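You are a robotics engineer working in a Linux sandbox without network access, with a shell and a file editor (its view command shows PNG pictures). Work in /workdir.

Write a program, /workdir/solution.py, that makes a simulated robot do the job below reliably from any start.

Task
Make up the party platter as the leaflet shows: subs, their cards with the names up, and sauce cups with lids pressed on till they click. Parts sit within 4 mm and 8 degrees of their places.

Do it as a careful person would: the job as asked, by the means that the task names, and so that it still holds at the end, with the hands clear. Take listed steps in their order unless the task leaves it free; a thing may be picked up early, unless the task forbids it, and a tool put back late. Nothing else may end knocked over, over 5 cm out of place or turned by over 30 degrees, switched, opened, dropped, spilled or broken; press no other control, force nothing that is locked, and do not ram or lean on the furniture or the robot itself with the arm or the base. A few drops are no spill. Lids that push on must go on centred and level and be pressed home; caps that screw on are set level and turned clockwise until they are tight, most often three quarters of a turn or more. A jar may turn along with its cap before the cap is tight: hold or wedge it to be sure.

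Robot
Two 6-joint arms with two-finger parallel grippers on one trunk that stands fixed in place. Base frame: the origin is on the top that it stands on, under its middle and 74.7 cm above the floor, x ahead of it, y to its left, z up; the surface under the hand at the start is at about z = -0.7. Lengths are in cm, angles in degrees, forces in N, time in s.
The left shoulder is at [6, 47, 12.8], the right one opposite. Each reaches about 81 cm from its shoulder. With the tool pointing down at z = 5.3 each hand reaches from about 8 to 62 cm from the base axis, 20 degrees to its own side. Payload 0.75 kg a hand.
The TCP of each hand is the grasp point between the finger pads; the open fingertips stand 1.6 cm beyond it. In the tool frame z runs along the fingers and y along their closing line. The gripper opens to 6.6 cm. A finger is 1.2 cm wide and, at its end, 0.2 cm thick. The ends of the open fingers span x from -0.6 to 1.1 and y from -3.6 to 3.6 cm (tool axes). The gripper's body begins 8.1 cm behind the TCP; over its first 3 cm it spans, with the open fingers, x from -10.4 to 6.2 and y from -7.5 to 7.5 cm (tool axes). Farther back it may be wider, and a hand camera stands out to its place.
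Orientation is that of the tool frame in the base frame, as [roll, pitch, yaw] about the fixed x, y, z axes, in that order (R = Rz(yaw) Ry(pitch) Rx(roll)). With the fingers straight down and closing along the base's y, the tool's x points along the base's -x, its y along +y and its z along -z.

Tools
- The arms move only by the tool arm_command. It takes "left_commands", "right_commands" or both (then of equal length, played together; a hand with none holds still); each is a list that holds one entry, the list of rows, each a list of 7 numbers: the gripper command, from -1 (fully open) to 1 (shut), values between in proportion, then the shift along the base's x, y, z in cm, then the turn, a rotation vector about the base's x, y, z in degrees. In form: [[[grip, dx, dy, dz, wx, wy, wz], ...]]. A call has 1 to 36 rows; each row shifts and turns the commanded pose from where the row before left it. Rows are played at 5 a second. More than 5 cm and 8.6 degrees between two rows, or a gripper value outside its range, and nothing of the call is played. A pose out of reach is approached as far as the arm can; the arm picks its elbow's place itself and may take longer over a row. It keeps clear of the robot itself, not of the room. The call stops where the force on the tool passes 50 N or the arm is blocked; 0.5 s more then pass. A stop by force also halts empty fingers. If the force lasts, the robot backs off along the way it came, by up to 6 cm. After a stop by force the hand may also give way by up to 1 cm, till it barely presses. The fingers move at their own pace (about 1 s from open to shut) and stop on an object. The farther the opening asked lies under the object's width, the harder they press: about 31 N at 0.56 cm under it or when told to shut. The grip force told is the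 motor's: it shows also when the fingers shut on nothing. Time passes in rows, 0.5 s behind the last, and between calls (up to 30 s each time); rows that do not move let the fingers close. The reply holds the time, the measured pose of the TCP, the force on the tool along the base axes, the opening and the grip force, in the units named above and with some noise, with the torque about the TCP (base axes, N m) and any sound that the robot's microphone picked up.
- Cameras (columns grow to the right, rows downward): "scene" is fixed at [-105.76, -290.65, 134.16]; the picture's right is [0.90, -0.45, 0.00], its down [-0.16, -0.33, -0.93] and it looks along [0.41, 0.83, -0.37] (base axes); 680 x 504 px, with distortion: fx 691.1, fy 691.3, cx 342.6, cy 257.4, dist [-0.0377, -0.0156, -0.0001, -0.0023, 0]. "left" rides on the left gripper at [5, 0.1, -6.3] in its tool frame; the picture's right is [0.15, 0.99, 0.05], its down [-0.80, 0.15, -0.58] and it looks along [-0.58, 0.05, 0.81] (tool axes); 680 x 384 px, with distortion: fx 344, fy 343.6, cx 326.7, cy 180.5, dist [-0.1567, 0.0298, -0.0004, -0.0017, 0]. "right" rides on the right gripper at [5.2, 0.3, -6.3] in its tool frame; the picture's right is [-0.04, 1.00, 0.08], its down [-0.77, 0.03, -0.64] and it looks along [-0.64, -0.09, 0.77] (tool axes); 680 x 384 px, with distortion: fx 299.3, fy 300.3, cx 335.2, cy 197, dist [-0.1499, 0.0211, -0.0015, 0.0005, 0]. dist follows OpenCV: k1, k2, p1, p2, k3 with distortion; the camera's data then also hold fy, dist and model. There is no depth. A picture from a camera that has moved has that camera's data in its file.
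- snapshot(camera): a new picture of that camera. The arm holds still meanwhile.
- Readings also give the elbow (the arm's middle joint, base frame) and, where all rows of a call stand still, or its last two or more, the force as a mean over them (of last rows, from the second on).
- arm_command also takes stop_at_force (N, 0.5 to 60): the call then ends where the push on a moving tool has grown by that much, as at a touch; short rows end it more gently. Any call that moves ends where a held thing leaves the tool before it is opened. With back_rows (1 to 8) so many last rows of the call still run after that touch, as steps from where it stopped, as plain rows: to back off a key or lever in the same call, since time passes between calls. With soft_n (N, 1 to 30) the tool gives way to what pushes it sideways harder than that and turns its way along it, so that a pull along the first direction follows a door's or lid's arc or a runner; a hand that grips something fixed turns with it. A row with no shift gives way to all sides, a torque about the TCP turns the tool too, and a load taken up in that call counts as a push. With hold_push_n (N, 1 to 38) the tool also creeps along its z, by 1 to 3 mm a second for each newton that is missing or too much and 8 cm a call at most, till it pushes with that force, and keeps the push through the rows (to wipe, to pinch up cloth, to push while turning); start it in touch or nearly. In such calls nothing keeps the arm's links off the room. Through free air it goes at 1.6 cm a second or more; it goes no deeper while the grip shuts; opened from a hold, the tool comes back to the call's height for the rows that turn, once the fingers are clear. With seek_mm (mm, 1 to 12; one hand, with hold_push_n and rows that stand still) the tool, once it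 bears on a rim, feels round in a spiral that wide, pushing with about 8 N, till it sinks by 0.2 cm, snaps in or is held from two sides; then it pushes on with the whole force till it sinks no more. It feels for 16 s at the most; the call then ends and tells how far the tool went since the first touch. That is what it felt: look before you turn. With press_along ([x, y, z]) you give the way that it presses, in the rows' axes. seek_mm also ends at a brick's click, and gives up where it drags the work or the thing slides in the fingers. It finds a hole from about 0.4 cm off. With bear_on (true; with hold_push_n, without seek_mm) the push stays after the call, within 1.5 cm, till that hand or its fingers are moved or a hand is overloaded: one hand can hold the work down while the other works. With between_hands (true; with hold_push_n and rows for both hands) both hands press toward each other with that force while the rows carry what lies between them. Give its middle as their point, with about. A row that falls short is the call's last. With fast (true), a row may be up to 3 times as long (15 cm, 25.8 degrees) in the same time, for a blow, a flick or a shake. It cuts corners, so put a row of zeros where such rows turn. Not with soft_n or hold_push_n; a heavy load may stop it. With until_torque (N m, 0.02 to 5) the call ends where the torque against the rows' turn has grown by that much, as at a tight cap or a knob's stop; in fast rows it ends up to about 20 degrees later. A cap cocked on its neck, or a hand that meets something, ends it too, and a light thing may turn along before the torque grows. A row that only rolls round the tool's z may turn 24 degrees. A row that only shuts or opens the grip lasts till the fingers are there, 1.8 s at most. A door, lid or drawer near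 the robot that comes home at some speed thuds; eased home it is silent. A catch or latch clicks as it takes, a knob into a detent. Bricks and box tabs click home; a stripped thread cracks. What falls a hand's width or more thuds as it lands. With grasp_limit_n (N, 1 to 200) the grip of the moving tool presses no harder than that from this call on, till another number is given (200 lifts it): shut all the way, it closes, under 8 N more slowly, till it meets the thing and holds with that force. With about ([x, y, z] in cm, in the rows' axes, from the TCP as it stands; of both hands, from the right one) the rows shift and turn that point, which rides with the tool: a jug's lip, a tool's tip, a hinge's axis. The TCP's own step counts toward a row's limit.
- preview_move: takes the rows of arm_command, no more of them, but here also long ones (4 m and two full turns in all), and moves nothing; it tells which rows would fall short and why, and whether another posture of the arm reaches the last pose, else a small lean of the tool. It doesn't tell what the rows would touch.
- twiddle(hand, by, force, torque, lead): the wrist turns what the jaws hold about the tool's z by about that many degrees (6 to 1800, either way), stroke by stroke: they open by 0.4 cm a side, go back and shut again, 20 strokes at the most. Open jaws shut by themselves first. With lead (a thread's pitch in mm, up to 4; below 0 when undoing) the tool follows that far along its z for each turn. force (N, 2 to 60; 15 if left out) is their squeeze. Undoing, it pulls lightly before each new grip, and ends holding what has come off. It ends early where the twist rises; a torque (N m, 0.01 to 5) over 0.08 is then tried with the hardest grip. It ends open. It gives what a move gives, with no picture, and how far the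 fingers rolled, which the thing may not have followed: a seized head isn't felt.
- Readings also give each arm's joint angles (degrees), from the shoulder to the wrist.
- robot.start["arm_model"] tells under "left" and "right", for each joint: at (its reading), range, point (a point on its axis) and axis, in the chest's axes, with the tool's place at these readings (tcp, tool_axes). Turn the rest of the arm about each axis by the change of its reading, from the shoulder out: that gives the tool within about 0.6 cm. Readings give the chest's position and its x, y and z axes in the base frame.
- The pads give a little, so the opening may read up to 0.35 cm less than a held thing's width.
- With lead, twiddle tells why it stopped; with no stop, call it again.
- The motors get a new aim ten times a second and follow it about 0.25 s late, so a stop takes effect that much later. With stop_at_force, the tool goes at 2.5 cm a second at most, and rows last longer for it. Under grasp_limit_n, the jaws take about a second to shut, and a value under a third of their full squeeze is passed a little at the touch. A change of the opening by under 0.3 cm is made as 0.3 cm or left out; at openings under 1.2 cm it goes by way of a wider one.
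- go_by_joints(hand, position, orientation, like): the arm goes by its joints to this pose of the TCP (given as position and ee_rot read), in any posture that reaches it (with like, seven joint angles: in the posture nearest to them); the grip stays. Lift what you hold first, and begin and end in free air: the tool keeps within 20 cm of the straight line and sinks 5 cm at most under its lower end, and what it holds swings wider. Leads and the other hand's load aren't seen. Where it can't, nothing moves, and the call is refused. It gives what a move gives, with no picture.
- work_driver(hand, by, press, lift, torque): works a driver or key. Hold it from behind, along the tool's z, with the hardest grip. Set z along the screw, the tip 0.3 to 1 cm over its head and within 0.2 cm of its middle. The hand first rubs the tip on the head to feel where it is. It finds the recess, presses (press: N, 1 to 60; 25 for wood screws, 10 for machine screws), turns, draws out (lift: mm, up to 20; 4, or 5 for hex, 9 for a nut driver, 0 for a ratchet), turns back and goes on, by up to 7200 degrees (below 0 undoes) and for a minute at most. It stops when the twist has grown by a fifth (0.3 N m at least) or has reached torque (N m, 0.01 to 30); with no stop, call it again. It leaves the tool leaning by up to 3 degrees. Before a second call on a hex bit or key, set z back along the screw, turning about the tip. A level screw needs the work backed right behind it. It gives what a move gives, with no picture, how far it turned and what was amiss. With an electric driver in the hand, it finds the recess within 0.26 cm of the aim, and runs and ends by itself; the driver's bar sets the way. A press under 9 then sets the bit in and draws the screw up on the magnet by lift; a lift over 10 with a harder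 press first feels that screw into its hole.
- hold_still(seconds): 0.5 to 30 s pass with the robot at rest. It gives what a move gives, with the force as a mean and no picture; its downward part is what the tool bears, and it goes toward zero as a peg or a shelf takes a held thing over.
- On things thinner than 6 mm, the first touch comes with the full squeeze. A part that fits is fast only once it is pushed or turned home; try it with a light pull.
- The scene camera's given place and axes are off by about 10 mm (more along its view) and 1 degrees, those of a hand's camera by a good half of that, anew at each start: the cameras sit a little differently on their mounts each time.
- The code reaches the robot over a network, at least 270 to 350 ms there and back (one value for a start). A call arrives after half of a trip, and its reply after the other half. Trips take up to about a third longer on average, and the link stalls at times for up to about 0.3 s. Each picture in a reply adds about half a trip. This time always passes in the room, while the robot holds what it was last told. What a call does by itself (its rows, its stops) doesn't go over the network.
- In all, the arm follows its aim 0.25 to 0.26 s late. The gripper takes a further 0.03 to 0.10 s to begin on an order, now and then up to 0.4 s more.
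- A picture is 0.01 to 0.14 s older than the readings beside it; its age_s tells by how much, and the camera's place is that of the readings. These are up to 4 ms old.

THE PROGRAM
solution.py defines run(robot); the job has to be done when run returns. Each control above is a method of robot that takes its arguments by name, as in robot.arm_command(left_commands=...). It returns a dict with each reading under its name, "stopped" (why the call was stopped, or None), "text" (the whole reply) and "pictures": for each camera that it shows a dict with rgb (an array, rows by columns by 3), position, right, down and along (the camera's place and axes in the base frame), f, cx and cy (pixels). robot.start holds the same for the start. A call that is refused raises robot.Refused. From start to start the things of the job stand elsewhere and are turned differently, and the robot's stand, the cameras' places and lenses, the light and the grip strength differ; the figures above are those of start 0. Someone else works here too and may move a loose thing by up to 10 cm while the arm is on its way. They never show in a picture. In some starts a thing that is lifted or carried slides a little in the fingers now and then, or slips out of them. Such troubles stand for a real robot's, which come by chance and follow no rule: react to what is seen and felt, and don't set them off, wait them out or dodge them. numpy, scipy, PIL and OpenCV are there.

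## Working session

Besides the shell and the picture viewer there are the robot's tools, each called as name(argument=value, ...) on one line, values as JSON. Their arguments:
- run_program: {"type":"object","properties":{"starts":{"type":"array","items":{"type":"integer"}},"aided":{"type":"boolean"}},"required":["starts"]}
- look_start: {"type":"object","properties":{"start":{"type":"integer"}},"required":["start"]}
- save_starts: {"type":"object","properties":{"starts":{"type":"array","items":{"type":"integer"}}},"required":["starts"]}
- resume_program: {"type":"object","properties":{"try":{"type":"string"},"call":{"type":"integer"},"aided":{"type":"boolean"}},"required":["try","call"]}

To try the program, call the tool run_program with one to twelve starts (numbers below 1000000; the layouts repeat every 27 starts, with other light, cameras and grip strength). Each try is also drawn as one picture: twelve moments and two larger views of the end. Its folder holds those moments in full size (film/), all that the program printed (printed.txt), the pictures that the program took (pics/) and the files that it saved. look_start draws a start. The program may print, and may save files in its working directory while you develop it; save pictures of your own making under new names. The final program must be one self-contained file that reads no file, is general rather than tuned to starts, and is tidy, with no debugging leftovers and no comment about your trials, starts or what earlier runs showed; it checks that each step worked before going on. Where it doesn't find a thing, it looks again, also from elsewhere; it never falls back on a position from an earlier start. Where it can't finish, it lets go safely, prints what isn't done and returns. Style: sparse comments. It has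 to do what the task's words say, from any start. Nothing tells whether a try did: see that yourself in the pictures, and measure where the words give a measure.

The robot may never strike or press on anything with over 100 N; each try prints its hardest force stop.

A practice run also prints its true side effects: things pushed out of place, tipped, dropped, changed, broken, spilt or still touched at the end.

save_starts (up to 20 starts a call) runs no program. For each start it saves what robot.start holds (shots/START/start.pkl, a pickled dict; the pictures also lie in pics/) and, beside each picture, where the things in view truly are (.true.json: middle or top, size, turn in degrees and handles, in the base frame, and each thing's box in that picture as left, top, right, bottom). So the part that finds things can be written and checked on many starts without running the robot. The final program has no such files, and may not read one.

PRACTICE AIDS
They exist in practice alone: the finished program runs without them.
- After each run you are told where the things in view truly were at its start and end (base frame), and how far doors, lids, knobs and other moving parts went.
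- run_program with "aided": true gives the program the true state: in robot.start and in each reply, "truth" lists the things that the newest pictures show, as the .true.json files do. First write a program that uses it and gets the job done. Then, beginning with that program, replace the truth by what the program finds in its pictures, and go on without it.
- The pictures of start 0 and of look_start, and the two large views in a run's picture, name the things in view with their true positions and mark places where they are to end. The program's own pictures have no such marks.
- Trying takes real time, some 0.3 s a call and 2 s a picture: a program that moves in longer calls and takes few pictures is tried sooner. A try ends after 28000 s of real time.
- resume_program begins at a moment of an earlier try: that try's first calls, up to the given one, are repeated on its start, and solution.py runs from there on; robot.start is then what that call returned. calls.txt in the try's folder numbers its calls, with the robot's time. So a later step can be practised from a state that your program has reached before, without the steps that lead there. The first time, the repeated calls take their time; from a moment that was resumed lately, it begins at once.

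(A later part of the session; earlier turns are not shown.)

```bash
cd /workdir && cat src/c_arm.py src/d_platter.py
```

```text
# ---------------------------------------------------------------- arms

OPEN = 6.6
TIP = np.array([0.35, 0.0, 1.6])
# Cross-sections of a finger: z, least and greatest x, and inner and outer face beyond half the opening.
FINGER = [(1.61, -0.14, 0.86, 0.0, 0.17), (0.6, -0.5, 1.06, 0.1, 0.63), (-0.9, -1.03, 1.35, 0.24, 1.3),
          (-2.5, -1.6, 1.66, 0.4, 2.02), (-3.1, -1.8, 1.8, 0.45, 3.1), (-4.0, -2.13, 2.0, 0.55, 3.75),
          (-5.5, -2.7, 2.2, 0.7, 3.9), (-8.1, -2.9, 2.2, 0.9, 4.2)]


def finger_bodies(width):
    for side in (1, -1):
        rings = [[(x, side * (y + width / 2), z) for x in (x0, x1) for y in (y0, y1)] for z, x0, x1, y0, y1 in FINGER]
        for a, b in zip(rings, rings[1:]):
            yield np.array(a + b)


def finger_edges(width):
    parts = []
    for side in (1, -1):
        for a, b, bright, count in (((0.855, 0.165, 1.6), (1.565, 1.79, -2.0), (1, 1, 1), 20),
                                    ((0.7, 0.0, 1.61), (0.0, 0.0, 1.61), (0, -1, 1), 5),
                                    ((-0.14, -0.005, 1.6), (-2.13, 0.545, -4.0), (0, -1, 0), 20)):
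            ends = (np.array([a, b]) + [0, width / 2, 0]) * [1, side, 1]
            parts.append(Edges.line(*ends, np.array(bright) * [1, side, 1], count))
    return Edges.join(parts)


def hand_spheres(width):
    """Rows of centre and radius that cover the fingers, the body and its cameras."""
    finger = [(0.36, 0.45, 0.08, 1.5, 0.1), (0.28, 0.52, 0.41, 0.5, 0.31), (0.15, 0.65, 0.82, -1.0, 0.58),
              (0.0, 0.8, 1.22, -2.5, 0.9), (0.0, 1.45, 1.75, -4.7, 1.4), (0.0, 0.8, 1.75, -6.5, 1.4)]
    return np.array([(x + i * dx, j * (y + width / 2), z, r) for x, dx, y, z, r in finger for i in (1, -1) for j in (1, -1)]
                    + [(x, y, -8.7, 1.7) for x in (-1, 1) for y in (-6.4, -3.2, 0, 3.2, 6.4)]
                    + [(5.1, 0, -8, 2.3), (-9.2, 0, -11.7, 3.2), (-7.3, 0, -12.3, 3.0), (-0.7, 0, -11.5, 3.7),
                       (0, 0, -16, 4.7), (0, 0, -20, 5.0)])


class Mishap(Exception):
    pass


class Blocked(Mishap):
    pass


class Arm:
    """Moves one arm in true coordinates, making up for its joint errors and its friction."""

    # Spread of the joint offsets, the base's shift and tilt, and the camera's shift and turn.
    SPREAD = np.array([1.5, 0.8, 0.8, 3, 2, 3] + [0.6, 0.4, 0.3, 0.4, 0.4] + [0.6] * 3 + [0.5] * 3)
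    JOINTS = [0, 1, 3, 4, 5, 6]
    # Each joint rests off its command by its drag, its drag and its sag under load, and a local bias.
    PLAY = np.array([[0.3, 0.1, 0.15, 0.22, 0.11, 0.36], [0, 0.17, 0.25, 0, 0, 0], [0, 0.36, 0.4, 0.3, 0.5, 0], [0] * 6])
    PLAY_SPREAD = np.array([[0.06] * 6, [0, 0.04, 0.06, 0, 0, 0], [0, 0.06, 0.1, 0.3, 0.3, 0], [0.08] * 6])
    STIFFNESS = np.radians([6000, 27000, 25000, 8000, 8000, 1500])

    def __init__(self, robot, name):
        self.robot, self.name = robot, name
        start = robot.start
        model, chest = start["arm_model"][name], np.array(start["chest position"])
        self.kin = Kinematics(model, chest)
        self.side = np.sign(self.kin.shoulder[1])
        tool = pose(np.array(model["tcp"]) + chest, Rotation.from_matrix(np.array(model["tool_axes"]).T).as_matrix())
        self.signs = np.sign(np.sum(self.kin.chain(self.kin.inverse(tool))[2] * np.array(model["axis"])[self.JOINTS], 1))
        picture = start["pictures"].get(name) or robot.snapshot(camera=name)["pictures"][name]
        self.given_mount = inv(tool) @ View(picture).T
        self.set_errors(np.zeros(len(self.SPREAD)))
        self.load, self.hold, self.clicked = None, None, False
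        self.read(start)
        self.asked = self.width
        self.play = self.PLAY.copy()
        self.doubt = np.diag(np.r_[np.zeros(6), self.PLAY_SPREAD.ravel()] ** 2)
        self.lose_aim(0.3)

    def set_errors(self, errors):
        self.errors = errors
        about = pose(self.kin.shoulder)
        self.base = about @ nudge([*errors[6:11], 0]) @ inv(about)
        self.mount = self.given_mount @ nudge(errors[11:])

    def true(self, q):
        return self.base @ self.kin.forward(q + self.errors[:6])

    def motor(self, T):
        return self.kin.inverse(inv(self.base) @ T) - self.errors[:6]

    def reaches(self, T, slack=0.6, spare=7.0):
        return self.kin.reaches(inv(self.base) @ T, slack, spare)

    def drawn_in(self, T, slack=0.9):
        """The pose, moved level towards the shoulder as far as needed to be in reach."""
        w = self.kin.wrist(inv(self.base) @ T)
        most = np.sqrt(max((self.kin.upper + self.kin.fore - slack) ** 2 - w[2] ** 2, 100))
        return shifted(T, -heading(bearing(w)) * max(np.hypot(*w[:2]) - most, 0))

    @property
    def T(self):
        return self.true(self.q)

    def spheres(self, Ts, width=None, loaded=True):
        """Centres, for each of the poses, and radii of spheres round the hand, its load and the forearm."""
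        spheres = hand_spheres(width or max(self.width, self.asked))
        if self.load and loaded:
            corners = apply(self.hold @ inv(self.load.T), self.load.solid().corners()[::2])
            spheres = np.r_[spheres, np.c_[corners, np.zeros(len(corners))]]
        out = self.kin.wrist(Ts)[:, None]
        forearm = self.kin.shoulder + out * (1 - np.outer([0.12, 0.24, 0.36], [1, 1, 0]))
        return np.hstack([placed(Ts, spheres[:, :3]), forearm]), np.r_[spheres[:, 3], 4, 4, 4]

    def solids(self):
        points = self.kin.chain(self.q)[1]
        fore = pose((points[2] + points[3]) / 2, rot_z(self.q[0]) @ rot_y(self.q[1] + self.q[2]))
        boxes = [((0, 0, -9), (6.6, 7.7, 2.0), 6), ((-8, 0, -12), (4, 2.6, 2.8), 2), ((0, 0, -17), (4.5, 4.5, 7.5), 4)]
        for side in (1, -1):
            boxes += [((0.2, side * (self.width / 2 + y), z), (x, y, height), 0)
                      for x, y, z, height in ((0.9, 0.4, 0.7, 0.9), (1.5, 0.9, -1.4, 1.2), (2.5, 1.8, -5.0, 2.4))]
        return [Solid(self.T @ pose(at), half, rounding) for at, half, rounding in boxes] + [
            Solid(fore, (4.5, 4.5, self.kin.fore / 2 + 3), 4)]

    def read(self, reply):
        self.reply = reply
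        q = self.signs * np.array(reply[self.name + "_joint angles"])[self.JOINTS]
        T, points, axes = self.kin.chain(q)
        J = np.radians(np.cross(axes, T[:3, 3] - points)).T
        miss = np.array(reply[self.name + "_position"]) - T[:3, 3]
        self.q = q + J.T @ np.linalg.solve(J @ J.T + 0.15 * np.eye(3), miss)
        self.width = reply[self.name + "_gripper_width"]
        self.force = np.array(reply.get(self.name + "_mean force", reply[self.name + "_ft_force"]))
        heard = reply["text"].partition("heard:")[2].partition("\n")[0]
        self.clicked |= "snap" in heard or "click" in heard
        if self.load:
            self.load.T = self.T @ self.hold

    def send(self, steps, **options):
        grip = float(np.clip(1 - 2 * self.asked / OPEN, -1, 1))
        rows = [[grip, *map(float, step)] for step in steps]
        self.read(self.robot.arm_command(**{self.name + "_commands": [rows]}, **options))
        return not self.reply["stopped"] and "out of reach" not in self.reply["text"]

    def lag_terms(self, q, way):
        T, points, axes = self.kin.chain(q)
        levers = [-np.cross(axes, c - points)[:, 2] / 30 for c in (points[2], points[3], T[:3, 3])]
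        weight = levers[0] * (np.arange(6) < 2) + levers[1] + 0.7 * levers[2]
        return np.array([-way, -way * np.abs(weight), weight, np.ones(6)])

    def aim_for(self, q, way, push=0.0):
        """What to command for the joints to come to q, with the fingertips pushing straight down."""
        T, points, axes = self.kin.chain(q)
        strain = -push * np.cross(axes, apply(T, TIP) - points)[:, 2] / self.STIFFNESS
        return self.kin.forward(q + strain - np.sum(self.lag_terms(q, way) * self.play, 0))

    def lose_aim(self, by=1.0):
        self.aim = self.aim_for(self.q, np.zeros(6))
        self.doubt[:6], self.doubt[:, :6] = 0, 0
        self.doubt[:6, :6] = by ** 2 * np.eye(6)

    def follow(self, path, rest=1, free=True, push=0.0, **options):
        """Plays poses one a row. Each joint is led by its lag, which free moves keep measuring."""
        start, aim, steps = self.q, self.aim, []
        q, way, run, pace = start, np.zeros(6), np.zeros(6), 0
        for T in path:
            change = self.motor(T) - q
            go = np.abs(change) > 0.03
            run = np.where(go & (np.sign(change) != way), 0, run) + go * np.abs(change)
            way = np.where(go, np.sign(change), way)
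            q, pace = q + go * change, 0.5 * pace + np.abs(change).max()
            last, aim = aim, self.aim_for(q, way, push)
            step = difference(aim, last)
            pieces = int(max(np.linalg.norm(step[:3]) / 4.95, np.linalg.norm(step[3:]) / 8.5)) + 1
            steps += [step / pieces] * pieces
        steps += [np.zeros(6)] * rest
        for k in range(0, len(steps), 36):
            if not self.send(steps[k:k + 36], **options):
                self.lose_aim()
                raise Blocked(self.reply["stopped"] or "out of reach")
        self.aim = aim
        fade = np.r_[np.ones(24), [np.exp(-np.abs(q - start).max() / 30)] * 6]
        self.doubt = self.doubt * np.outer(fade, fade) + np.diag((1 - fade ** 2) * self.PLAY_SPREAD[3, 0] ** 2)
        if free:
            self.learn_play(q, way, np.where(run > 0.1, 0.06 + 0.015 * pace, np.where(way, 0.12, 10)))

    def learn_play(self, q, way, noise):
        T, points, axes = self.kin.chain(q)
        J = np.c_[np.radians(np.cross(axes, T[:3, 3] - points)), axes @ T[:3, :3]].T
        H = np.hstack([np.linalg.inv(J), *map(np.diag, self.lag_terms(q, way))])
        gain = self.doubt @ H.T @ np.linalg.inv(H @ self.doubt @ H.T + np.diag(noise ** 2))
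        change = gain @ (self.q - q)
        self.aim = shifted(self.aim @ pose(R=turn(change[3:6])), change[:3])
        self.play += change[6:].reshape(4, 6)
        self.doubt -= gain @ H @ self.doubt

    def line(self, A, B, step=3.0):
        d = difference(B, A)
        count = int(max(np.linalg.norm(d[:3]) / step, np.linalg.norm(d[3:]) / 7)) + 1
        return [moved(A, d * k / count) for k in range(1, count + 1)]

    def arc(self, A, B, inward=0.0, step=4.2):
        """A way on which the wrist swings round the shoulder while the tool turns about the vertical."""
        qa, qb = self.motor(A), self.motor(B)
        about = (qb[0] - qa[0]) - (qb[5] - qa[5])
        M = B[:3, :3] @ A[:3, :3].T
        yaw = about + wrap(bearing([M[0, 0] + M[1, 1], M[1, 0] - M[0, 1]]) - about)
        lean = turn_of(rot_z(-yaw) @ M)
        a, b = (np.array([bearing(w), np.hypot(*w[:2]), w[2]]) for w in map(self.kin.wrist, (A, B)))

        def at(t):
            swing, out, up = a + t * (b - a) - [0, 4 * t * (1 - t) * inward, 0]
            R = rot_z(t * yaw) @ turn(t * lean) @ A[:3, :3]
            return pose(self.kin.shoulder + heading(swing) * out + up * UP + R[:, 2] * self.kin.hand, R)

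        probe = [at(t) for t in np.linspace(0, 1, 9)]
        d = np.array([difference(n, p) for p, n in zip(probe, probe[1:])])
        count = int(8 * max(np.linalg.norm(d[:, :3], axis=1).max() / step, np.linalg.norm(d[:, 3:], axis=1).max() / 7.8)) + 1
        return [at(k / count) for k in range(1, count + 1)]

    def glide(self, T, step=3.0, **options):
        self.follow(self.line(self.T, T, step), **options)

    def settle(self, T, within=0.06, tries=3):
        for _ in range(tries):
            d = difference(T, self.T)
            if np.linalg.norm(d[:3] * [1, 1, 0.5]) < within and np.linalg.norm(d[3:]) < 8 * within:
                break
            self.follow([T], rest=2)

    def jaws(self, width, force=None):
        self.asked = width
        self.send([np.zeros(6)], **({"grasp_limit_n": force} if force else {}))

    def look(self):
        view = View(self.robot.snapshot(camera=self.name)["pictures"][self.name])
        view.hand, view.width = self.name, self.width
        view.q = self.kin.inverse(view.T @ inv(self.given_mount))
        return self.locate(view)

    def locate(self, view):
        view.tool = self.true(view.q)
        view.T = view.tool @ self.mount
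        view.free = np.full_like(view.free, 255)
        for body in finger_bodies(view.width):
            view.hide(apply(inv(self.mount), body), 5)
        return view

    def spot(self, swing, out, z, yaw=0.0, pitch=-12.0):
        """A pose given round the shoulder; swing and yaw count towards the other arm."""
        return pose(self.kin.shoulder * [1, 1, 0] + heading(-self.side * swing) * out + z * UP,
                    downward(-self.side * (swing + yaw), pitch))

    def aimed_at(self, point, distance, R):
        """The pose with axes R that has the point in view just beyond the fingertips."""
        eye = self.mount[:3, 3]
        return pose(point - R @ (eye + distance * unit(np.array([1.6, 0, 1.6]) - eye)), R)


# ---------------------------------------------------------------- platter and calibration

class Platter:
    """Its frame lies in the middle of its top, with y towards the card slots. Sizes are for scale 1."""

    HALF, HEIGHT, DEPTH = (16.0, 12.63), 1.78, 1.265
    POCKETS = [[(x, y, 0) for y in (6.093, -1.265)] for x in (-10.32, 0, 10.32)]
    SLOTS = [(x, 11.167, 0) for x in (-10.32, 0, 10.32)]
    WELLS = [(7.79 * k, -8.948, 0) for k in (-1.5, -0.5, 0.5, 1.5)]
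    RIM = Edges.rectangle((0, 0, 0), HALF, 2.5)
    FOOT = Edges.rectangle((0, 0, -HEIGHT), HALF, 2.5)
    HOLLOWS = Edges.join([Edges.rectangle(c, (4.584, 3.005), 2.5) for c in sum(POCKETS, [])]
                         + [Edges.circle(c, 2.577, 24) for c in WELLS])
    SLITS = Edges.join([Edges.rectangle(c, (3.25, 0.172), 2.5) for c in SLOTS])

    def __init__(self, T, scale):
        self.T, self.scale = T, scale

    @property
    def table(self):
        return self.T[2, 3] - self.HEIGHT * self.scale

    def solid(self):
        half = np.array([*self.HALF, self.HEIGHT / 2]) * self.scale
        return Solid(self.T @ pose(-half[2] * UP), half)

    def outline(self, view, eye):
        rim, foot = self.RIM.scaled(self.scale), self.FOOT.scaled(self.scale)
        return [(Edges.join([rim[rim.facing(eye) < 0], foot[foot.facing(eye) > 0]]), view.layer(not_black), 12, False)]

    def model(self, view, eye):
        rim, hollows, slits = (e.scaled(self.scale) for e in (self.RIM, self.HOLLOWS, self.SLITS))
        return [(Edges.join([rim[rim.facing(eye) < 0], hollows[hollows.facing(eye) < -0.12], slits]),
                 view.grey, 1 + 1.5 * view.grain, False)]

    def lock(self, view, T, spread=(2, 2, 1.5, 3, 3, 5), tries=8):
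        """Fits the platter in a view from a rough guess of its pose."""
        best = fit_edges([view], self.model, T, spread, (14, 9, 6, 4, 3))
        random = np.random.default_rng(0)
        for k in range(tries):
            if best.share > 0.9:
                break
            start = T @ nudge(random.normal(size=6) * spread * min(0.1 * k, 0.5))
            start = fit_edges([view], self.outline, T, spread, (35, 22, 14, 8), start).T
            best = max(best, fit_edges([view], self.model, T, spread, (12, 8, 5, 3, 3), start), key=lambda f: f.merit)
        return best

    def search(self, view):
        rough, best = black_oblong([view], self.scale, self.T[2, 3]), Fit(self.T)
        for extra in (0, 180, 90, 270):
            fit = self.lock(view, rough @ pose(R=rot_z(extra)), (3, 3, 3, 4, 4, 8), 4)
            best = max(best, fit, key=lambda f: f.share * (f.hits > 120))
            if best.share > 0.93:
                break
        return best


def not_black(rgb):
    return np.minimum(2 * rgb.max(2) - rgb.min(2), 170)


def level_grid(x, y, z, pitch):
    X, Y = np.meshgrid(np.arange(*x, pitch), np.arange(*y, pitch), indexing="ij")
    return np.stack([X, Y, np.full_like(X, z)], -1)


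def find_oblong(grid, likeness, half):
    """The pose, either way round, of the oblong that best covers where likeness is above zero."""
    pitch = grid[1, 0, 0] - grid[0, 0, 0]
    span = (-39 * pitch, 39.5 * pitch)
    around, guesses = level_grid(span, span, 0, pitch), []
    for yaw in range(0, 180, 6):
        beyond = (np.abs(around @ rot_z(yaw))[..., :2] - half).max(2)
        score = cv2.filter2D(likeness.astype(np.float32), -1, np.where(beyond < 0, 1.0, -1.5 * (beyond < 3)),
                             borderType=cv2.BORDER_CONSTANT)
        guesses.append((score.max(), pose(grid[np.unravel_index(score.argmax(), score.shape)], rot_z(yaw))))
    return max(guesses, key=lambda guess: guess[0])[1]


def black_oblong(views, scale, top):
    grid = level_grid((5, 70), (-55, 55), top, 0.6)
    tones, seen = map(np.array, zip(*(view.probe(view.layer(not_black), grid) for view in views)))
    black = np.sum(seen * np.clip((135 - tones) / 25, -1, 1), 0) / np.maximum(seen.sum(0), 1)
    return find_oblong(grid, black, np.multiply(Platter.HALF, scale))


def measure_mount(arm, views):
    """Fits of the fingers in the given views; they tie the camera to the fingertips."""
    shifts = np.array(list(itertools.product(np.arange(-1.6, 1.61, 0.16), repeat=3)))
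    score = 0
    for view in views:
        edges = finger_edges(view.width)[::3].placed(inv(arm.given_mount))
        n = edges.pixels(view)[1]
        px = view.lens(edges.points + shifts[:, None])
        image = view.layer(not_black)
        score = score + sum(sample(image, px + d * n) - sample(image, px - d * n) for d in (3, 7)).sum(1)
    start = pose(shifts[score.argmax()]) @ inv(arm.given_mount)
    fits = []
    for view in views:
        view.free = np.full_like(view.free, 255)
        fit = fit_edges([view], lambda v, eye: [(finger_edges(v.width), v.grey, 8, False)],
                        view.T @ start, (0.3, 0.3, 0.3, 1, 1, 1), (10, 6, 4, 3))
        fit.T = inv(view.T) @ fit.T
        if fit.share > 0.6:
            fits.append(fit)
    return fits


def twists(frame, points, axes):
    """Nudges of a frame for a degree about each of the axes through the points."""
    return np.c_[np.radians(np.cross(axes, frame[:3, 3] - points)) @ frame[:3, :3], axes @ frame[:3, :3]].T


def slides(frame, axes):
    return np.c_[axes @ frame[:3, :3], 0 * axes].T


def calibrate(arms, platter, sights, fingers):
    """Solves for both arms' errors and the platter's pose and scale. Returns each sight's misfit."""
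    n = len(Arm.SPREAD)
    spread = np.r_[Arm.SPREAD, Arm.SPREAD, 1e3, 1e3, 0.6, 1e3, 0.06]
    for _ in range(5):
        now = np.r_[arms[0].errors, arms[1].errors, 0, 0, platter.T[2, 3] - 1.2, 0, platter.scale - 0.96]
        H, g, misfits = np.diag(spread ** -2), -now * spread ** -2, []

        def add(fit, seen, expected, J, factor=1.0):
            gone = inv(seen) @ expected
            miss = np.r_[gone[:3, 3], turn_of(gone)]
            W = np.linalg.inv(np.linalg.inv(fit.information * factor + 1e-6 * np.eye(6))
                              + np.diag([0.02] * 3 + [0.04] * 3) ** 2)
            misfit = miss @ W @ miss
            W /= 1 + misfit / 25
            H[:] += J.T @ W @ J
            g[:] -= J.T @ W @ miss
            return misfit

        for k, arm in enumerate(arms):
            for fit in fingers[arm.name]:
                J, axes = np.zeros((6, len(g))), arm.mount[:3, :3].T
                J[:, k * n + 11:k * n + n] = -np.c_[slides(pose(), axes), twists(pose(), arm.mount[:3, 3], axes)]
                add(fit, fit.T, inv(arm.mount), J, 0.05)
        for view, fit, scale in sights:
            k = HANDS.index(view.hand)
            arm, P = arms[k], platter.T
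            tool, points, axes = arm.kin.chain(view.q + arm.errors[:6])
            camera = arm.base @ tool @ arm.mount
            J = np.zeros((6, len(g)))
            J[:, k * n:k * n + n] = -np.c_[
                twists(P, apply(arm.base, points), axes @ arm.base[:3, :3].T), slides(P, np.eye(3)),
                twists(P, arm.kin.shoulder, np.eye(3)[:2]), slides(P, camera[:3, :3].T),
                twists(P, camera[:3, 3], camera[:3, :3].T)]
            J[:, -5:-1] = np.eye(6)[:, [0, 1, 2, 5]]
            J[:3, -1] = inv(fit.T)[:3, 3] / scale
            misfits.append(add(fit, pose(fit.T[:3, 3] * platter.scale / scale, fit.T), inv(camera) @ P, J, 0.1))
        step = np.linalg.solve(H, g)
        for k, arm in enumerate(arms):
            arm.set_errors(arm.errors + step[k * n:k * n + n])
        platter.T = platter.T @ nudge([*step[-5:-2], 0, 0, step[-2]])
        platter.scale += step[-1]
    return misfits
```

```bash
cd /workdir && cat src/e_parts.py
```

```text
# ---------------------------------------------------------------- the parts

# Typical chromas: red less green and green less blue, over the brightest of the three.
FLAVOURS = {"ham": (0.6, 0.03), "turkey": (-0.16, -0.3), "veggie": (-0.36, 0.37)}
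SAUCES = {"marinara": (0.52, 0.06), "garlic": (0.04, 0.1), "pesto": (-0.09, 0.44), "honey mustard": (0.17, 0.43)}


def tinted(rgb, flavour):
    """How much of a flavour's colour (red, blue, green) there is; over 158 counts as that colour."""
    r, g, b = np.moveaxis(rgb, -1, 0)
    if flavour == "ham":
        tint, low, high = np.minimum(r - 2 * g + b, 1.2 * (r - b)), 0.02, 0.58
    elif flavour == "turkey":
        tint, low, high = np.minimum(b - r, 3 * (b - g)), -0.2, 0.44
    else:
        tint, low, high = np.minimum(g - r, 2 * (g - b)), -0.15, 0.33
    return np.clip((tint / (np.maximum(np.maximum(r, g), b) + 20) - low) / (high - low), 0, 1) * 255


def leafy(rgb):
    return 160 + 300 * (rgb[..., 1] - rgb[..., 0]) / (rgb[..., 0] + rgb[..., 1] + 20)


def pale(rgb):
    return 16 * np.sqrt(np.minimum(rgb[..., 1], rgb[..., 2]))


def whitest(rgb):
    tone = rgb.min(2)
    return 700 * (tone / np.percentile(tone, 99) - 0.55)


def chroma(rgb):
    return -np.diff(rgb, axis=-1) / (rgb.max(-1, keepdims=True) + 20)


def name_by_colour(colours, palette):
    """Gives each of the chromas a different name from the palette."""
    cost = np.sum((np.array(colours)[:, None] - np.array(list(palette.values()))) ** 2, 2)
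    return [list(palette)[k] for k in linear_sum_assignment(cost)[1]]


def best_views(views, point, count):
    """The views that show the place round a point largest and most nearly whole."""
    ring = Edges.circle(point, 3.0, 8).points
    worth = [v.sees(ring).mean() ** 3 * v.f[0] * (v.T[2, 3] - point[2]) ** 0.5
             / np.linalg.norm(v.T[:3, 3] - point) ** 1.5 if v.T[2, 3] > point[2] else 0 for v in views]
    return [views[k] for k in np.argsort(worth)[::-1][:count] if worth[k] >= 0.15 * max(worth)]


class Solid:
    """A box, to keep the hands off, with its upright edges rounded."""

    def __init__(self, T, half, rounding=0.0):
        self.T, self.half, self.rounding = T, np.array(half, float), rounding

    def corners(self):
        out = Edges.circle((0, 0, 0), 1, 16).points @ rot_z(11.25)
        ring = np.sign(out) * (self.half - self.rounding) + out * self.rounding * 1.02
        return apply(self.T, np.r_[ring + self.half[2] * UP, ring - self.half[2] * UP])

    def distance(self, points):
        q = np.abs(apply(inv(self.T), points)) - self.half
        x, y, z = q[..., 0] + self.rounding, q[..., 1] + self.rounding, q[..., 2]
        side = np.hypot(np.maximum(x, 0), np.maximum(y, 0)) + np.minimum(np.maximum(x, y), 0) - self.rounding
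        return np.hypot(np.maximum(side, 0), np.maximum(z, 0)) + np.minimum(np.maximum(side, z), 0)


def pinch(point, R, depth):
    """The tool's pose that has the point between its pads, that far beyond the TCP."""
    return pose(point, R) @ pose((-TIP[0], 0, -depth))


class Part:
    """Its frame lies in its middle, z up as it is to stand. Sizes are for scale 1."""

    def __init__(self, T, scale, flavour=None):
        self.T, self.scale, self.flavour = T, scale, flavour
        self.half = np.array(self.HALF) * scale
        self.fit = Fit(T)
        self.seat = None

    def __str__(self):
        return f"{self.flavour or 'sauce'} {type(self).__name__.lower()}"

    @property
    def at(self):
        return self.T[:3, 3]

    @property
    def opening(self):
        return min(2 * self.half[1] + 2.0, OPEN)

    def solid(self):
        return Solid(self.T, self.half)

    def turns(self):
        return np.array([pose(R=rot_z(yaw)) for yaw in range(0, 360, self.ALIKE)])


class Coloured(Part):
    """A part that is found by its flavour's colour."""

    ALIKE = 180

    @classmethod
    def search(cls, views, scale, table, within, flavour):
        seeds, found = [], []
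        for view in views:
            mask = cv2.morphologyEx((view.layer(tinted, flavour) > 158) * view.free, cv2.MORPH_OPEN, np.ones((3, 3)))
            _, _, stats, centres = cv2.connectedComponentsWithStats(mask)
            points = view.on_level(centres, table + 4.5 * scale)
            ranges = np.linalg.norm(points - view.T[:3, 3], axis=1)
            areas = stats[:, 4] * (ranges / view.f[0]) ** 2
            seeds += [(r / min(a, 12), p, view) for p, r, a in zip(points[1:], ranges[1:], areas[1:])
                      if 1.5 < a < 160 and r < 60 and within(p)]
        tried = []
        for _, point, view in sorted(seeds, key=lambda seed: seed[0]):
            ray = unit(point - view.T[:3, 3])
            if any(np.linalg.norm(point - p) < 2 for p in tried) or any(
                    np.linalg.norm(np.cross(ray, part.at - point)) < 3.4 for part in found if part.fit.share > 0.75):
                continue
            tried.append(point)
            part = cls(pose(point), scale, flavour)
            if part.home_in(best_views(views, point, 5), table) > 0.55 and within(part.at):
                found.append(part)
        return found

    def agreement(self, views, Ts):
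        """How well colour is there, and is missing, where the part at each of the poses would have it so."""
        points, normals, coloured = self.patches()
        P, N = placed(Ts, points * self.scale), normals @ np.swapaxes(Ts[:, :3, :3], 1, 2)
        there, count = 0, 1e-3
        for view in views:
            tint, seen = view.probe(view.layer(tinted, self.flavour), P)
            weight = seen * np.clip(N @ unit(view.T[:3, 3] - self.at) - 0.1, 0, 0.5)
            there, count = there + weight * np.clip((tint - 120) / 60, 0, 1), count + weight
        explained = there[:, coloured].sum(1)
        contrast = explained / count[:, coloured].sum(1) - there[:, ~coloured].sum(1) / count[:, ~coloured].sum(1)
        return np.maximum(contrast - 0.3, 0) * explained ** 0.4

    def home_in(self, views, table):
        steps = np.array(list(itertools.product(np.arange(-3, 3.1, 1.0), repeat=2)))
        closer = np.array([nudge((x, y, 0, 0, 0, 18 * a)) for x, y, a in itertools.product((-0.3, 0, 0.3), repeat=3)])
        guesses = []
        for rests in self.rests():
            Ts = np.array([pose((*(self.at[:2] + step), table + z), R) for z, R in rests for step in steps])
            for _ in range(3):
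                scores = self.agreement(views, Ts)
                T = Ts[scores.argmax()]
                Ts = pose(T[:3, 3]) @ closer @ pose(R=T)
            guesses.append((scores.max(), T))
        least = max(0.3, 0.7 * max(score for score, _ in guesses))
        self.choose(views, [fit_edges(views, self.model, T, self.LOOSE, self.REACHES) for score, T in guesses if score > least])
        if self.fit.share > 0.4:
            self.tell_face(views)
        return self.fit.share * (self.fit.hits > 30)

    def choose(self, views, fits):
        if fits:
            scores = self.agreement(views, np.array([fit.T for fit in fits]))
            worth = [fit.hits ** 0.3 * fit.share * score * (1 + 0.1 * max(fit.T[2, 2], 0) ** 8) for fit, score in zip(fits, scores)]
            self.fit = fits[np.argmax(worth)]
            self.T = self.fit.T

    def tell_face(self, views):
        self.choose(views, [fit_edges(views, self.model, T, (0.5, 0.5, 0.5, 3, 4, 4), (6, 4, 4)) for T in self.faces()])


def loaf(count):
    """Evenly spaced points round a sub's cross-section, and their normals."""
    a = np.linspace(0, 2 * np.pi, 800)
    rim = np.c_[0 * a, np.cos(a), np.sin(a)]
    rim = np.sign(rim) * np.abs(rim) ** (2 / np.where(rim[:, 2:] > 0, 2.8, 4.25)) * [0, 2.68, 2.58]
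    length = np.r_[0, np.cumsum(np.linalg.norm(np.diff(rim, axis=0), axis=1))]
    points = np.array([np.interp(np.arange(count) * length[-1] / count, length, r) for r in rim.T]).T
    return points, unit(np.cross(np.roll(points, -1, 0) - np.roll(points, 1, 0), (1, 0, 0)))


class Sub(Coloured):
    HALF, BAND = (4.2, 2.65, 2.55), 1.945
    LOOSE, REACHES = (1, 1, 1, 8, 12, 15), (13, 9, 6, 4)
    SQUEEZE, STANDOFF, BROADSIDE, PLAY = 4.5, 5.0, 3, (0.6, 0.6, 0.6, 8, 5, 5)
    SECTION, NORMALS = loaf(144)
    WRAPPED = (SECTION[:, 2] > 0) | (np.abs(SECTION[:, 1]) > 1.8)

    def solid(self):
        return Solid(self.T @ pose(R=rot_y(90)), self.half[::-1], 1.5 * self.scale)

    def grasps(self):
        return np.array([pinch((0, 0, 0), rot_x(roll) @ downward(0, pitch), 0.8)
                         for roll in (0, 90) for pitch in range(-180, 180, 9)])

    def rests(self):
        lying = [[(self.half[2] + z, rot_z(yaw) @ rot_x(roll)) for z in (0, 1.2) for yaw in range(first, first + 90, 18)]
                 for first in (0, 90) for roll in (0, 180)]
        return lying + [[(self.half[0] + z, rot_z(yaw) @ rot_y(90)) for z in (0, 1.2) for yaw in range(0, 360, 45)]]

    def faces(self):
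        if abs(self.T[2, 0]) > 0.7:
            return [self.T @ pose(R=rot_x(roll)) for roll in range(0, 360, 30)]
        level = rot_z(bearing(self.T[:3, 0])) @ rot_y(-np.degrees(np.arcsin(self.T[2, 0])))
        return [pose(self.at, level @ rot_x(roll + lean)) for roll in range(0, 360, 90) for lean in (0, 25, -25)]

    def patches(self):
        along = np.repeat([-3.8, -2.6, -1.4, 0, 1.4, 2.6, 3.8], 12)
        return (np.tile(self.SECTION[::12], (7, 1)) + along[:, None] * [1, 0, 0], np.tile(self.NORMALS[::12], (7, 1)),
                (np.abs(along) < self.BAND) & np.tile(self.WRAPPED[::12], 7))

    def model(self, view, eye):
        eye, x = eye / self.scale, np.array([self.BAND, 0, 0])
        facing = np.sum(unit(eye - self.SECTION) * self.NORMALS, 1)
        every = 4 if eye @ eye > 150 else 2
        seen = np.flatnonzero((facing * self.WRAPPED)[::every] > 0.2) * every
        band = [Edges(self.SECTION[seen] + s * x, np.cross(x, self.NORMALS[seen]), -s * x) for s in (1, -1)]
        for k in np.flatnonzero((facing * np.roll(facing, 1) < 0) & self.WRAPPED):
            band.append(Edges.line(self.SECTION[k] - x, self.SECTION[k] + x, -self.NORMALS[k], 8, 0.1))
        for k in np.flatnonzero((self.WRAPPED != np.roll(self.WRAPPED, 1)) & (facing > 0.3)):
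            band.append(Edges.line(self.SECTION[k] - x, self.SECTION[k] + x, self.SECTION[k] * [0, 1, 0], 8, 0.1))
        # Lettuce lies on tomato all round.
        filling = Edges.rectangle((0, 0, 0.16), self.HALF[:2], 3.0)
        filling = filling[(filling.facing(eye) > 0.3) & (np.abs(filling.points[:, 0]) > self.BAND + 0.3)]
        return [(Edges.join(band).scaled(self.scale), view.layer(tinted, self.flavour), 35, False),
                (Edges(filling.points * self.scale, filling.along, UP), view.layer(leafy), 12, False)]


def upright_frame(half_width, low, high, y, density=4):
    return Edges.rectangle((0, (low + high) / 2, -y), (half_width, (high - low) / 2), density).placed(pose(R=rot_x(90)))


class Card(Coloured):
    HALF, LABEL = (3.13, 0.125, 3.95), (2.79, 1.06, 3.6)
    LOOSE, REACHES = (1, 1, 0.5, 3, 3, 15), (8, 6, 4)
    SQUEEZE, STANDOFF, BROADSIDE, PLAY = 200, 3.4, 6, (0.5, 0.5, 0.3, 2, 2, 5)
    # Two hands fit on a card only where they lean well apart.
    LEANS = np.arange(-45, 46, 9)
    GIVING, TAKING = np.where(abs(LEANS) > 40, 0, np.inf), np.where(abs(LEANS) > 30, 0, np.inf)

    def grasps(self):
        return np.array([pinch((-lean / 27 * self.scale, 0, self.half[2] - 1.3), downward(0, lean), 0.8)
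                         for lean in self.LEANS])

    def rests(self):
        return [[(self.half[2] + 0.45, rot_z(yaw)) for yaw in range(first, first + 60, 12)] for first in (0, 60, 120)] \
            + [[(self.half[1], rot_z(yaw) @ rot_x(90)) for yaw in range(0, 360, 24)]]

    def faces(self):
        return [self.T, self.T @ pose(R=rot_y(180))]

    def share_of_rack(self):
        return Solid(self.T @ pose((0.4 - self.half[2]) * UP), np.array([4.3, 2.2, 0.85]) * self.scale)

    def patches(self):
        points = np.array(list(itertools.product((-4, -2.2, 0, 2.2, 4), (-0.125, 0.125), (-0.6, 0.5, 1.7, 3.0, 3.8))))
        coloured = (np.abs(points[:, 0]) < 3) & ((points[:, 2] < self.LABEL[1]) | (points[:, 2] > self.LABEL[2]))
        return points, np.sign(points) * [0, 1, 0], coloured

    def model(self, view, eye):
        eye = eye / self.scale
        front, density = np.sign(eye[1]) * self.HALF[1], 4 if eye @ eye > 250 else 10
        rim, label = upright_frame(self.HALF[0], -2.8, self.HALF[2], 0, density), upright_frame(*self.LABEL, front, density)
        rim = rim[rim.bright[:, 2] > -0.5]
        near = rim.facing(eye) > 0
        rim = Edges(rim.points + np.where(near, -front, front)[:, None] * [0, 1, 0], rim.along, -rim.bright)
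        if abs(unit(eye)[1]) < 0.15:
            # Seen edge on: both sides of the near edges, and the far end of the top.
            label, end = label[label.facing(eye) > 0], -np.sign(eye[0])
            label.points[:, 1] *= 1.1
            parts = [Edges(rim.points, rim.along, (0, front, 0))[near], Edges(label.points, label.along, (0, -front, 0)),
                     Edges([(end * self.HALF[0], 0, self.HALF[2])] * 4, (0, 1, 0), (-end, 0, 0))]
        else:
            parts = [rim, label]
        return [(Edges.join(parts).scaled(self.scale), view.layer(tinted, self.flavour), 25, False)]


class Round(Part):
    """A part that is found by its white rim, given by radius, height and width."""

    ALIKE, SQUEEZE, BROADSIDE, PLAY = 15, 4.5, 0, (0.6, 0.6, 0.2, 0.5, 0.5, 0.01)

    def solid(self):
        return Solid(self.T, self.half, self.half[0])

    def white_inside(self):
        return False

    def model(self, view, eye):
        radius, height, width = np.array(self.RIM) * self.scale
        outer, middle, inner = (Edges.circle((0, 0, height), radius + k * width / 2, 48, -1 if k > 0 else 1) for k in (1, 0, -1))
        apart = middle.facing(eye) < (-0.25 if self.white_inside() else 1)
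        if width * view.f[0] * eye[2] / (eye @ eye) > 5.5:
            return [(Edges.join([outer, inner[apart]]), view.layer(pale), 5 + view.grain, False)]
        return [(middle[apart], view.layer(pale), 3 + view.grain, True), (outer[~apart], view.layer(pale), 8, False)]

    @classmethod
    def search(cls, views, scale, table, within, flavour=None):
        pitch, level = 0.2, table + (cls.HALF[2] + cls.RIM[1]) * scale
        around = level_grid((-3.6, 3.7), (-3.6, 3.7), 0, pitch)
        off = (np.linalg.norm(around, axis=2) - cls.RIM[0] * scale) / 0.22
        ring, disc = -off * np.exp(-off ** 2 / 2), -np.exp(-(off - 0.5) ** 2 / 2)
        kernels = [unit(around) * (profile / np.abs(profile).sum())[..., None] for profile in (ring, disc)[:1 + (cls is Cup)]]
        seeds = []
        for view in views:
            x, y, _ = view.T[:3, 3] + 15 * view.T[:3, 2]
            grid = level_grid((x - 30, x + 30), (y - 30, y + 30), level, pitch)
            tone = cv2.GaussianBlur(sample(view.layer(pale), view.project(grid)), (0, 0), 0.7)
            slope = np.array(np.gradient(tone)) * view.sees(grid)
            slope /= np.hypot(*slope) + 2.5
            score = np.max([sum(cv2.filter2D(slope[k], -1, kernel[..., k]) for k in (0, 1)) for kernel in kernels], 0)
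            peaks = (score > 0.15) & (score == cv2.dilate(score, np.ones((15, 15))))
            seeds += [seed for seed in zip(score[peaks], grid[peaks]) if within(seed[1])]
        tried, found = [], []
        for _, point in sorted(seeds, key=lambda seed: -seed[0]):
            claimed = any(np.linalg.norm(point - part.at) < 5 for part in found if part.fit.share > 0.9)
            if len(tried) < 100 and not claimed and all(np.linalg.norm(point - p) > 0.6 for p in tried):
                tried.append(point)
                part = cls(pose(point - cls.RIM[1] * scale * UP), scale, flavour)
                near = best_views(views, point, 5)
                part.colour = part.inside(near)
                part.fit = fit_edges(near, part.model, part.T, (0.6, 0.6, 0.04, 0.6, 0.6, 0.01), (6, 4, 4))
                part.T = part.fit.T
                if part.fit.share > 0.55 and part.fit.hits > 30 and abs(part.at[2] - table - part.half[2]) < 0.9:
                    part.colour = part.inside(near)
                    found.append(part)
        return found

    def inside(self, views):
        points = apply(self.T, Edges.circle((0, 0, self.half[2] - 0.6), 1.3 * self.scale, 16).points)
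        return np.median(np.vstack([chroma(sample(v.rgb, v.project(points)))[v.sees(points)] for v in views]), 0)


class Cup(Round):
    HALF, RIM = (2.68, 2.68, 1.8), (2.61, 1.8, 0.22)
    STANDOFF = 3.0

    def grasps(self):
        return np.array([pinch((0, 0, self.half[2] - 0.15), downward(0, pitch), 0) for pitch in range(-45, 46, 9)])

    def white_inside(self):
        return np.linalg.norm(self.colour - SAUCES["garlic"]) < 0.2


class Lid(Round):
    HALF, RIM = (3.0, 3.0, 0.5), (2.825, 0.28, 0.33)
    STANDOFF = 2.0

    def grasps(self):
        return np.array([pinch((0, 0, 0.22 - self.half[2] + abs(pitch) / 130), downward(0, pitch), TIP[2])
                         for pitch in range(-36, 37, 9)])

    def model(self, view, eye):
        if eye @ eye > 130:
            return super().model(view, eye)
        # In the hand's shadow, only the outline of the opening is distinct.
        hole = Edges.circle((0, 0, self.RIM[1]), 2.73, 64).scaled(self.scale)
        hole.points[hole.facing(eye) < 0, 2] = -self.half[2]
        return [(hole, view.layer(pale), 3 + view.grain, False)]


def distinct(parts):
    """Of finds that claim the same place, keeps the best."""
    kept = []
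    for part in sorted(parts, key=lambda p: -p.fit.share * min(p.fit.hits, 90) ** 0.3):
        if all(other.solid().distance(part.at) > 1.2 and part.solid().distance(other.at) > 1.2 for other in kept):
            kept.append(part)
    return kept


class Leaflet:
    """Its frame lies in the middle of its lower edge, with y up the sheet."""

    WIDTH, HEIGHT = 42.0, 29.7

    def __init__(self, views, platter):
        self.scale, self.T = 0.97, None
        (_, y, _), foot = platter.T[:3, 3], platter.table + 0.8
        edges = self.outline()[::3]
        Ts = np.array([pose((x, y + dy, foot), rot_z(yaw - 90) @ rot_x(59))
                       for x in np.arange(44, 68, 1.2) for dy in range(-20, 21, 2) for yaw in range(-16, 17, 4)])
        pairs = [placed(Ts, edges.points + d * edges.bright) for d in (1.0, -2.0)]
        views = [v for dy in (12, -12) for v in best_views(views, np.array([58, y + dy, foot + 6]), 3)]
        score = 0
        for view in views:
            (inner, a), (outer, b) = (view.probe(view.layer(whitest), P) for P in pairs)
            score = score + np.sum((inner - outer) * a * b, 1)
        fits = {}
        for self.scale in np.arange(0.88, 1.12, 0.025):
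            fits[self.scale] = fit_edges(views, self.model, Ts[score.argmax()], (2, 1, 1.5, 3, 3, 2), (24, 16, 10, 6))
        self.scale = max(fits, key=lambda s: fits[s].merit)
        self.fit = fits[self.scale]
        self.T = self.fit.T

    def outline(self):
        edges = Edges.rectangle((0, self.HEIGHT / 2, 0), (self.WIDTH / 2, self.HEIGHT / 2), 2).scaled(self.scale)
        return Edges(edges.points, edges.along, -edges.bright)

    def model(self, view, eye):
        return [(self.outline(), view.layer(pale), 8, False)]

    def solid(self):
        half = np.array([self.WIDTH, self.HEIGHT + 2, 8]) * self.scale / 2
        return Solid(self.T @ pose((0, half[1] - 1, -half[2])), half)

    def hides(self, points):
        local = apply(inv(self.T), points)
        return (np.abs(local[..., 0]) < self.WIDTH * self.scale / 2) & (local[..., 2] < 1)

    def plan_at(self):
        return self.T @ pose(np.array([13.4, 4.4, 0]) * self.scale)

    def read_plan(self, views):
        """The flavours of the columns and the sauces of the wells, from the picture from above."""
        size = 0.272 * self.scale
        frame = Platter.RIM[::3].scaled(size)
        for view in best_views(views, self.plan_at()[:3, 3], 4):
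            fit = fit_edges([view], lambda v, eye: [(frame, v.grey, 25, False)], self.plan_at(), (1, 1, 1, 2, 2, 2), (10, 6, 4))
            if fit.hits > 0.8 * len(frame):
                spots = np.array(sum(Platter.POCKETS, []) + Platter.WELLS)[:, None] + Edges.circle((0, 0, 0), 1, 8).points
                colours = np.median(chroma(sample(view.rgb, view.project(apply(fit.T, spots * size)))), 1)
                return name_by_colour(colours[:6].reshape(3, 2, 2).mean(1), FLAVOURS), name_by_colour(colours[6:], SAUCES)


def find_board(views, platter, leaflet):
    """The white cutting board beside the platter, with a margin."""
    grid = level_grid((5, 65), (-65, 65), platter.table + 1.2, 0.6)
    tones, seen = map(np.array, zip(*(view.probe(view.layer(whitest), grid) for view in views)))
    white = np.sum(seen * np.clip((tones - 170) / 60, -1, 1), 0) / np.maximum(seen.sum(0), 1)
    beside = np.linalg.norm(grid - platter.T[:3, 3], axis=2) < 52
    return Solid(find_oblong(grid, np.where(beside & ~leaflet.hides(grid), white, -1), (11.7, 13.2)), (13.5, 15, 3))
```

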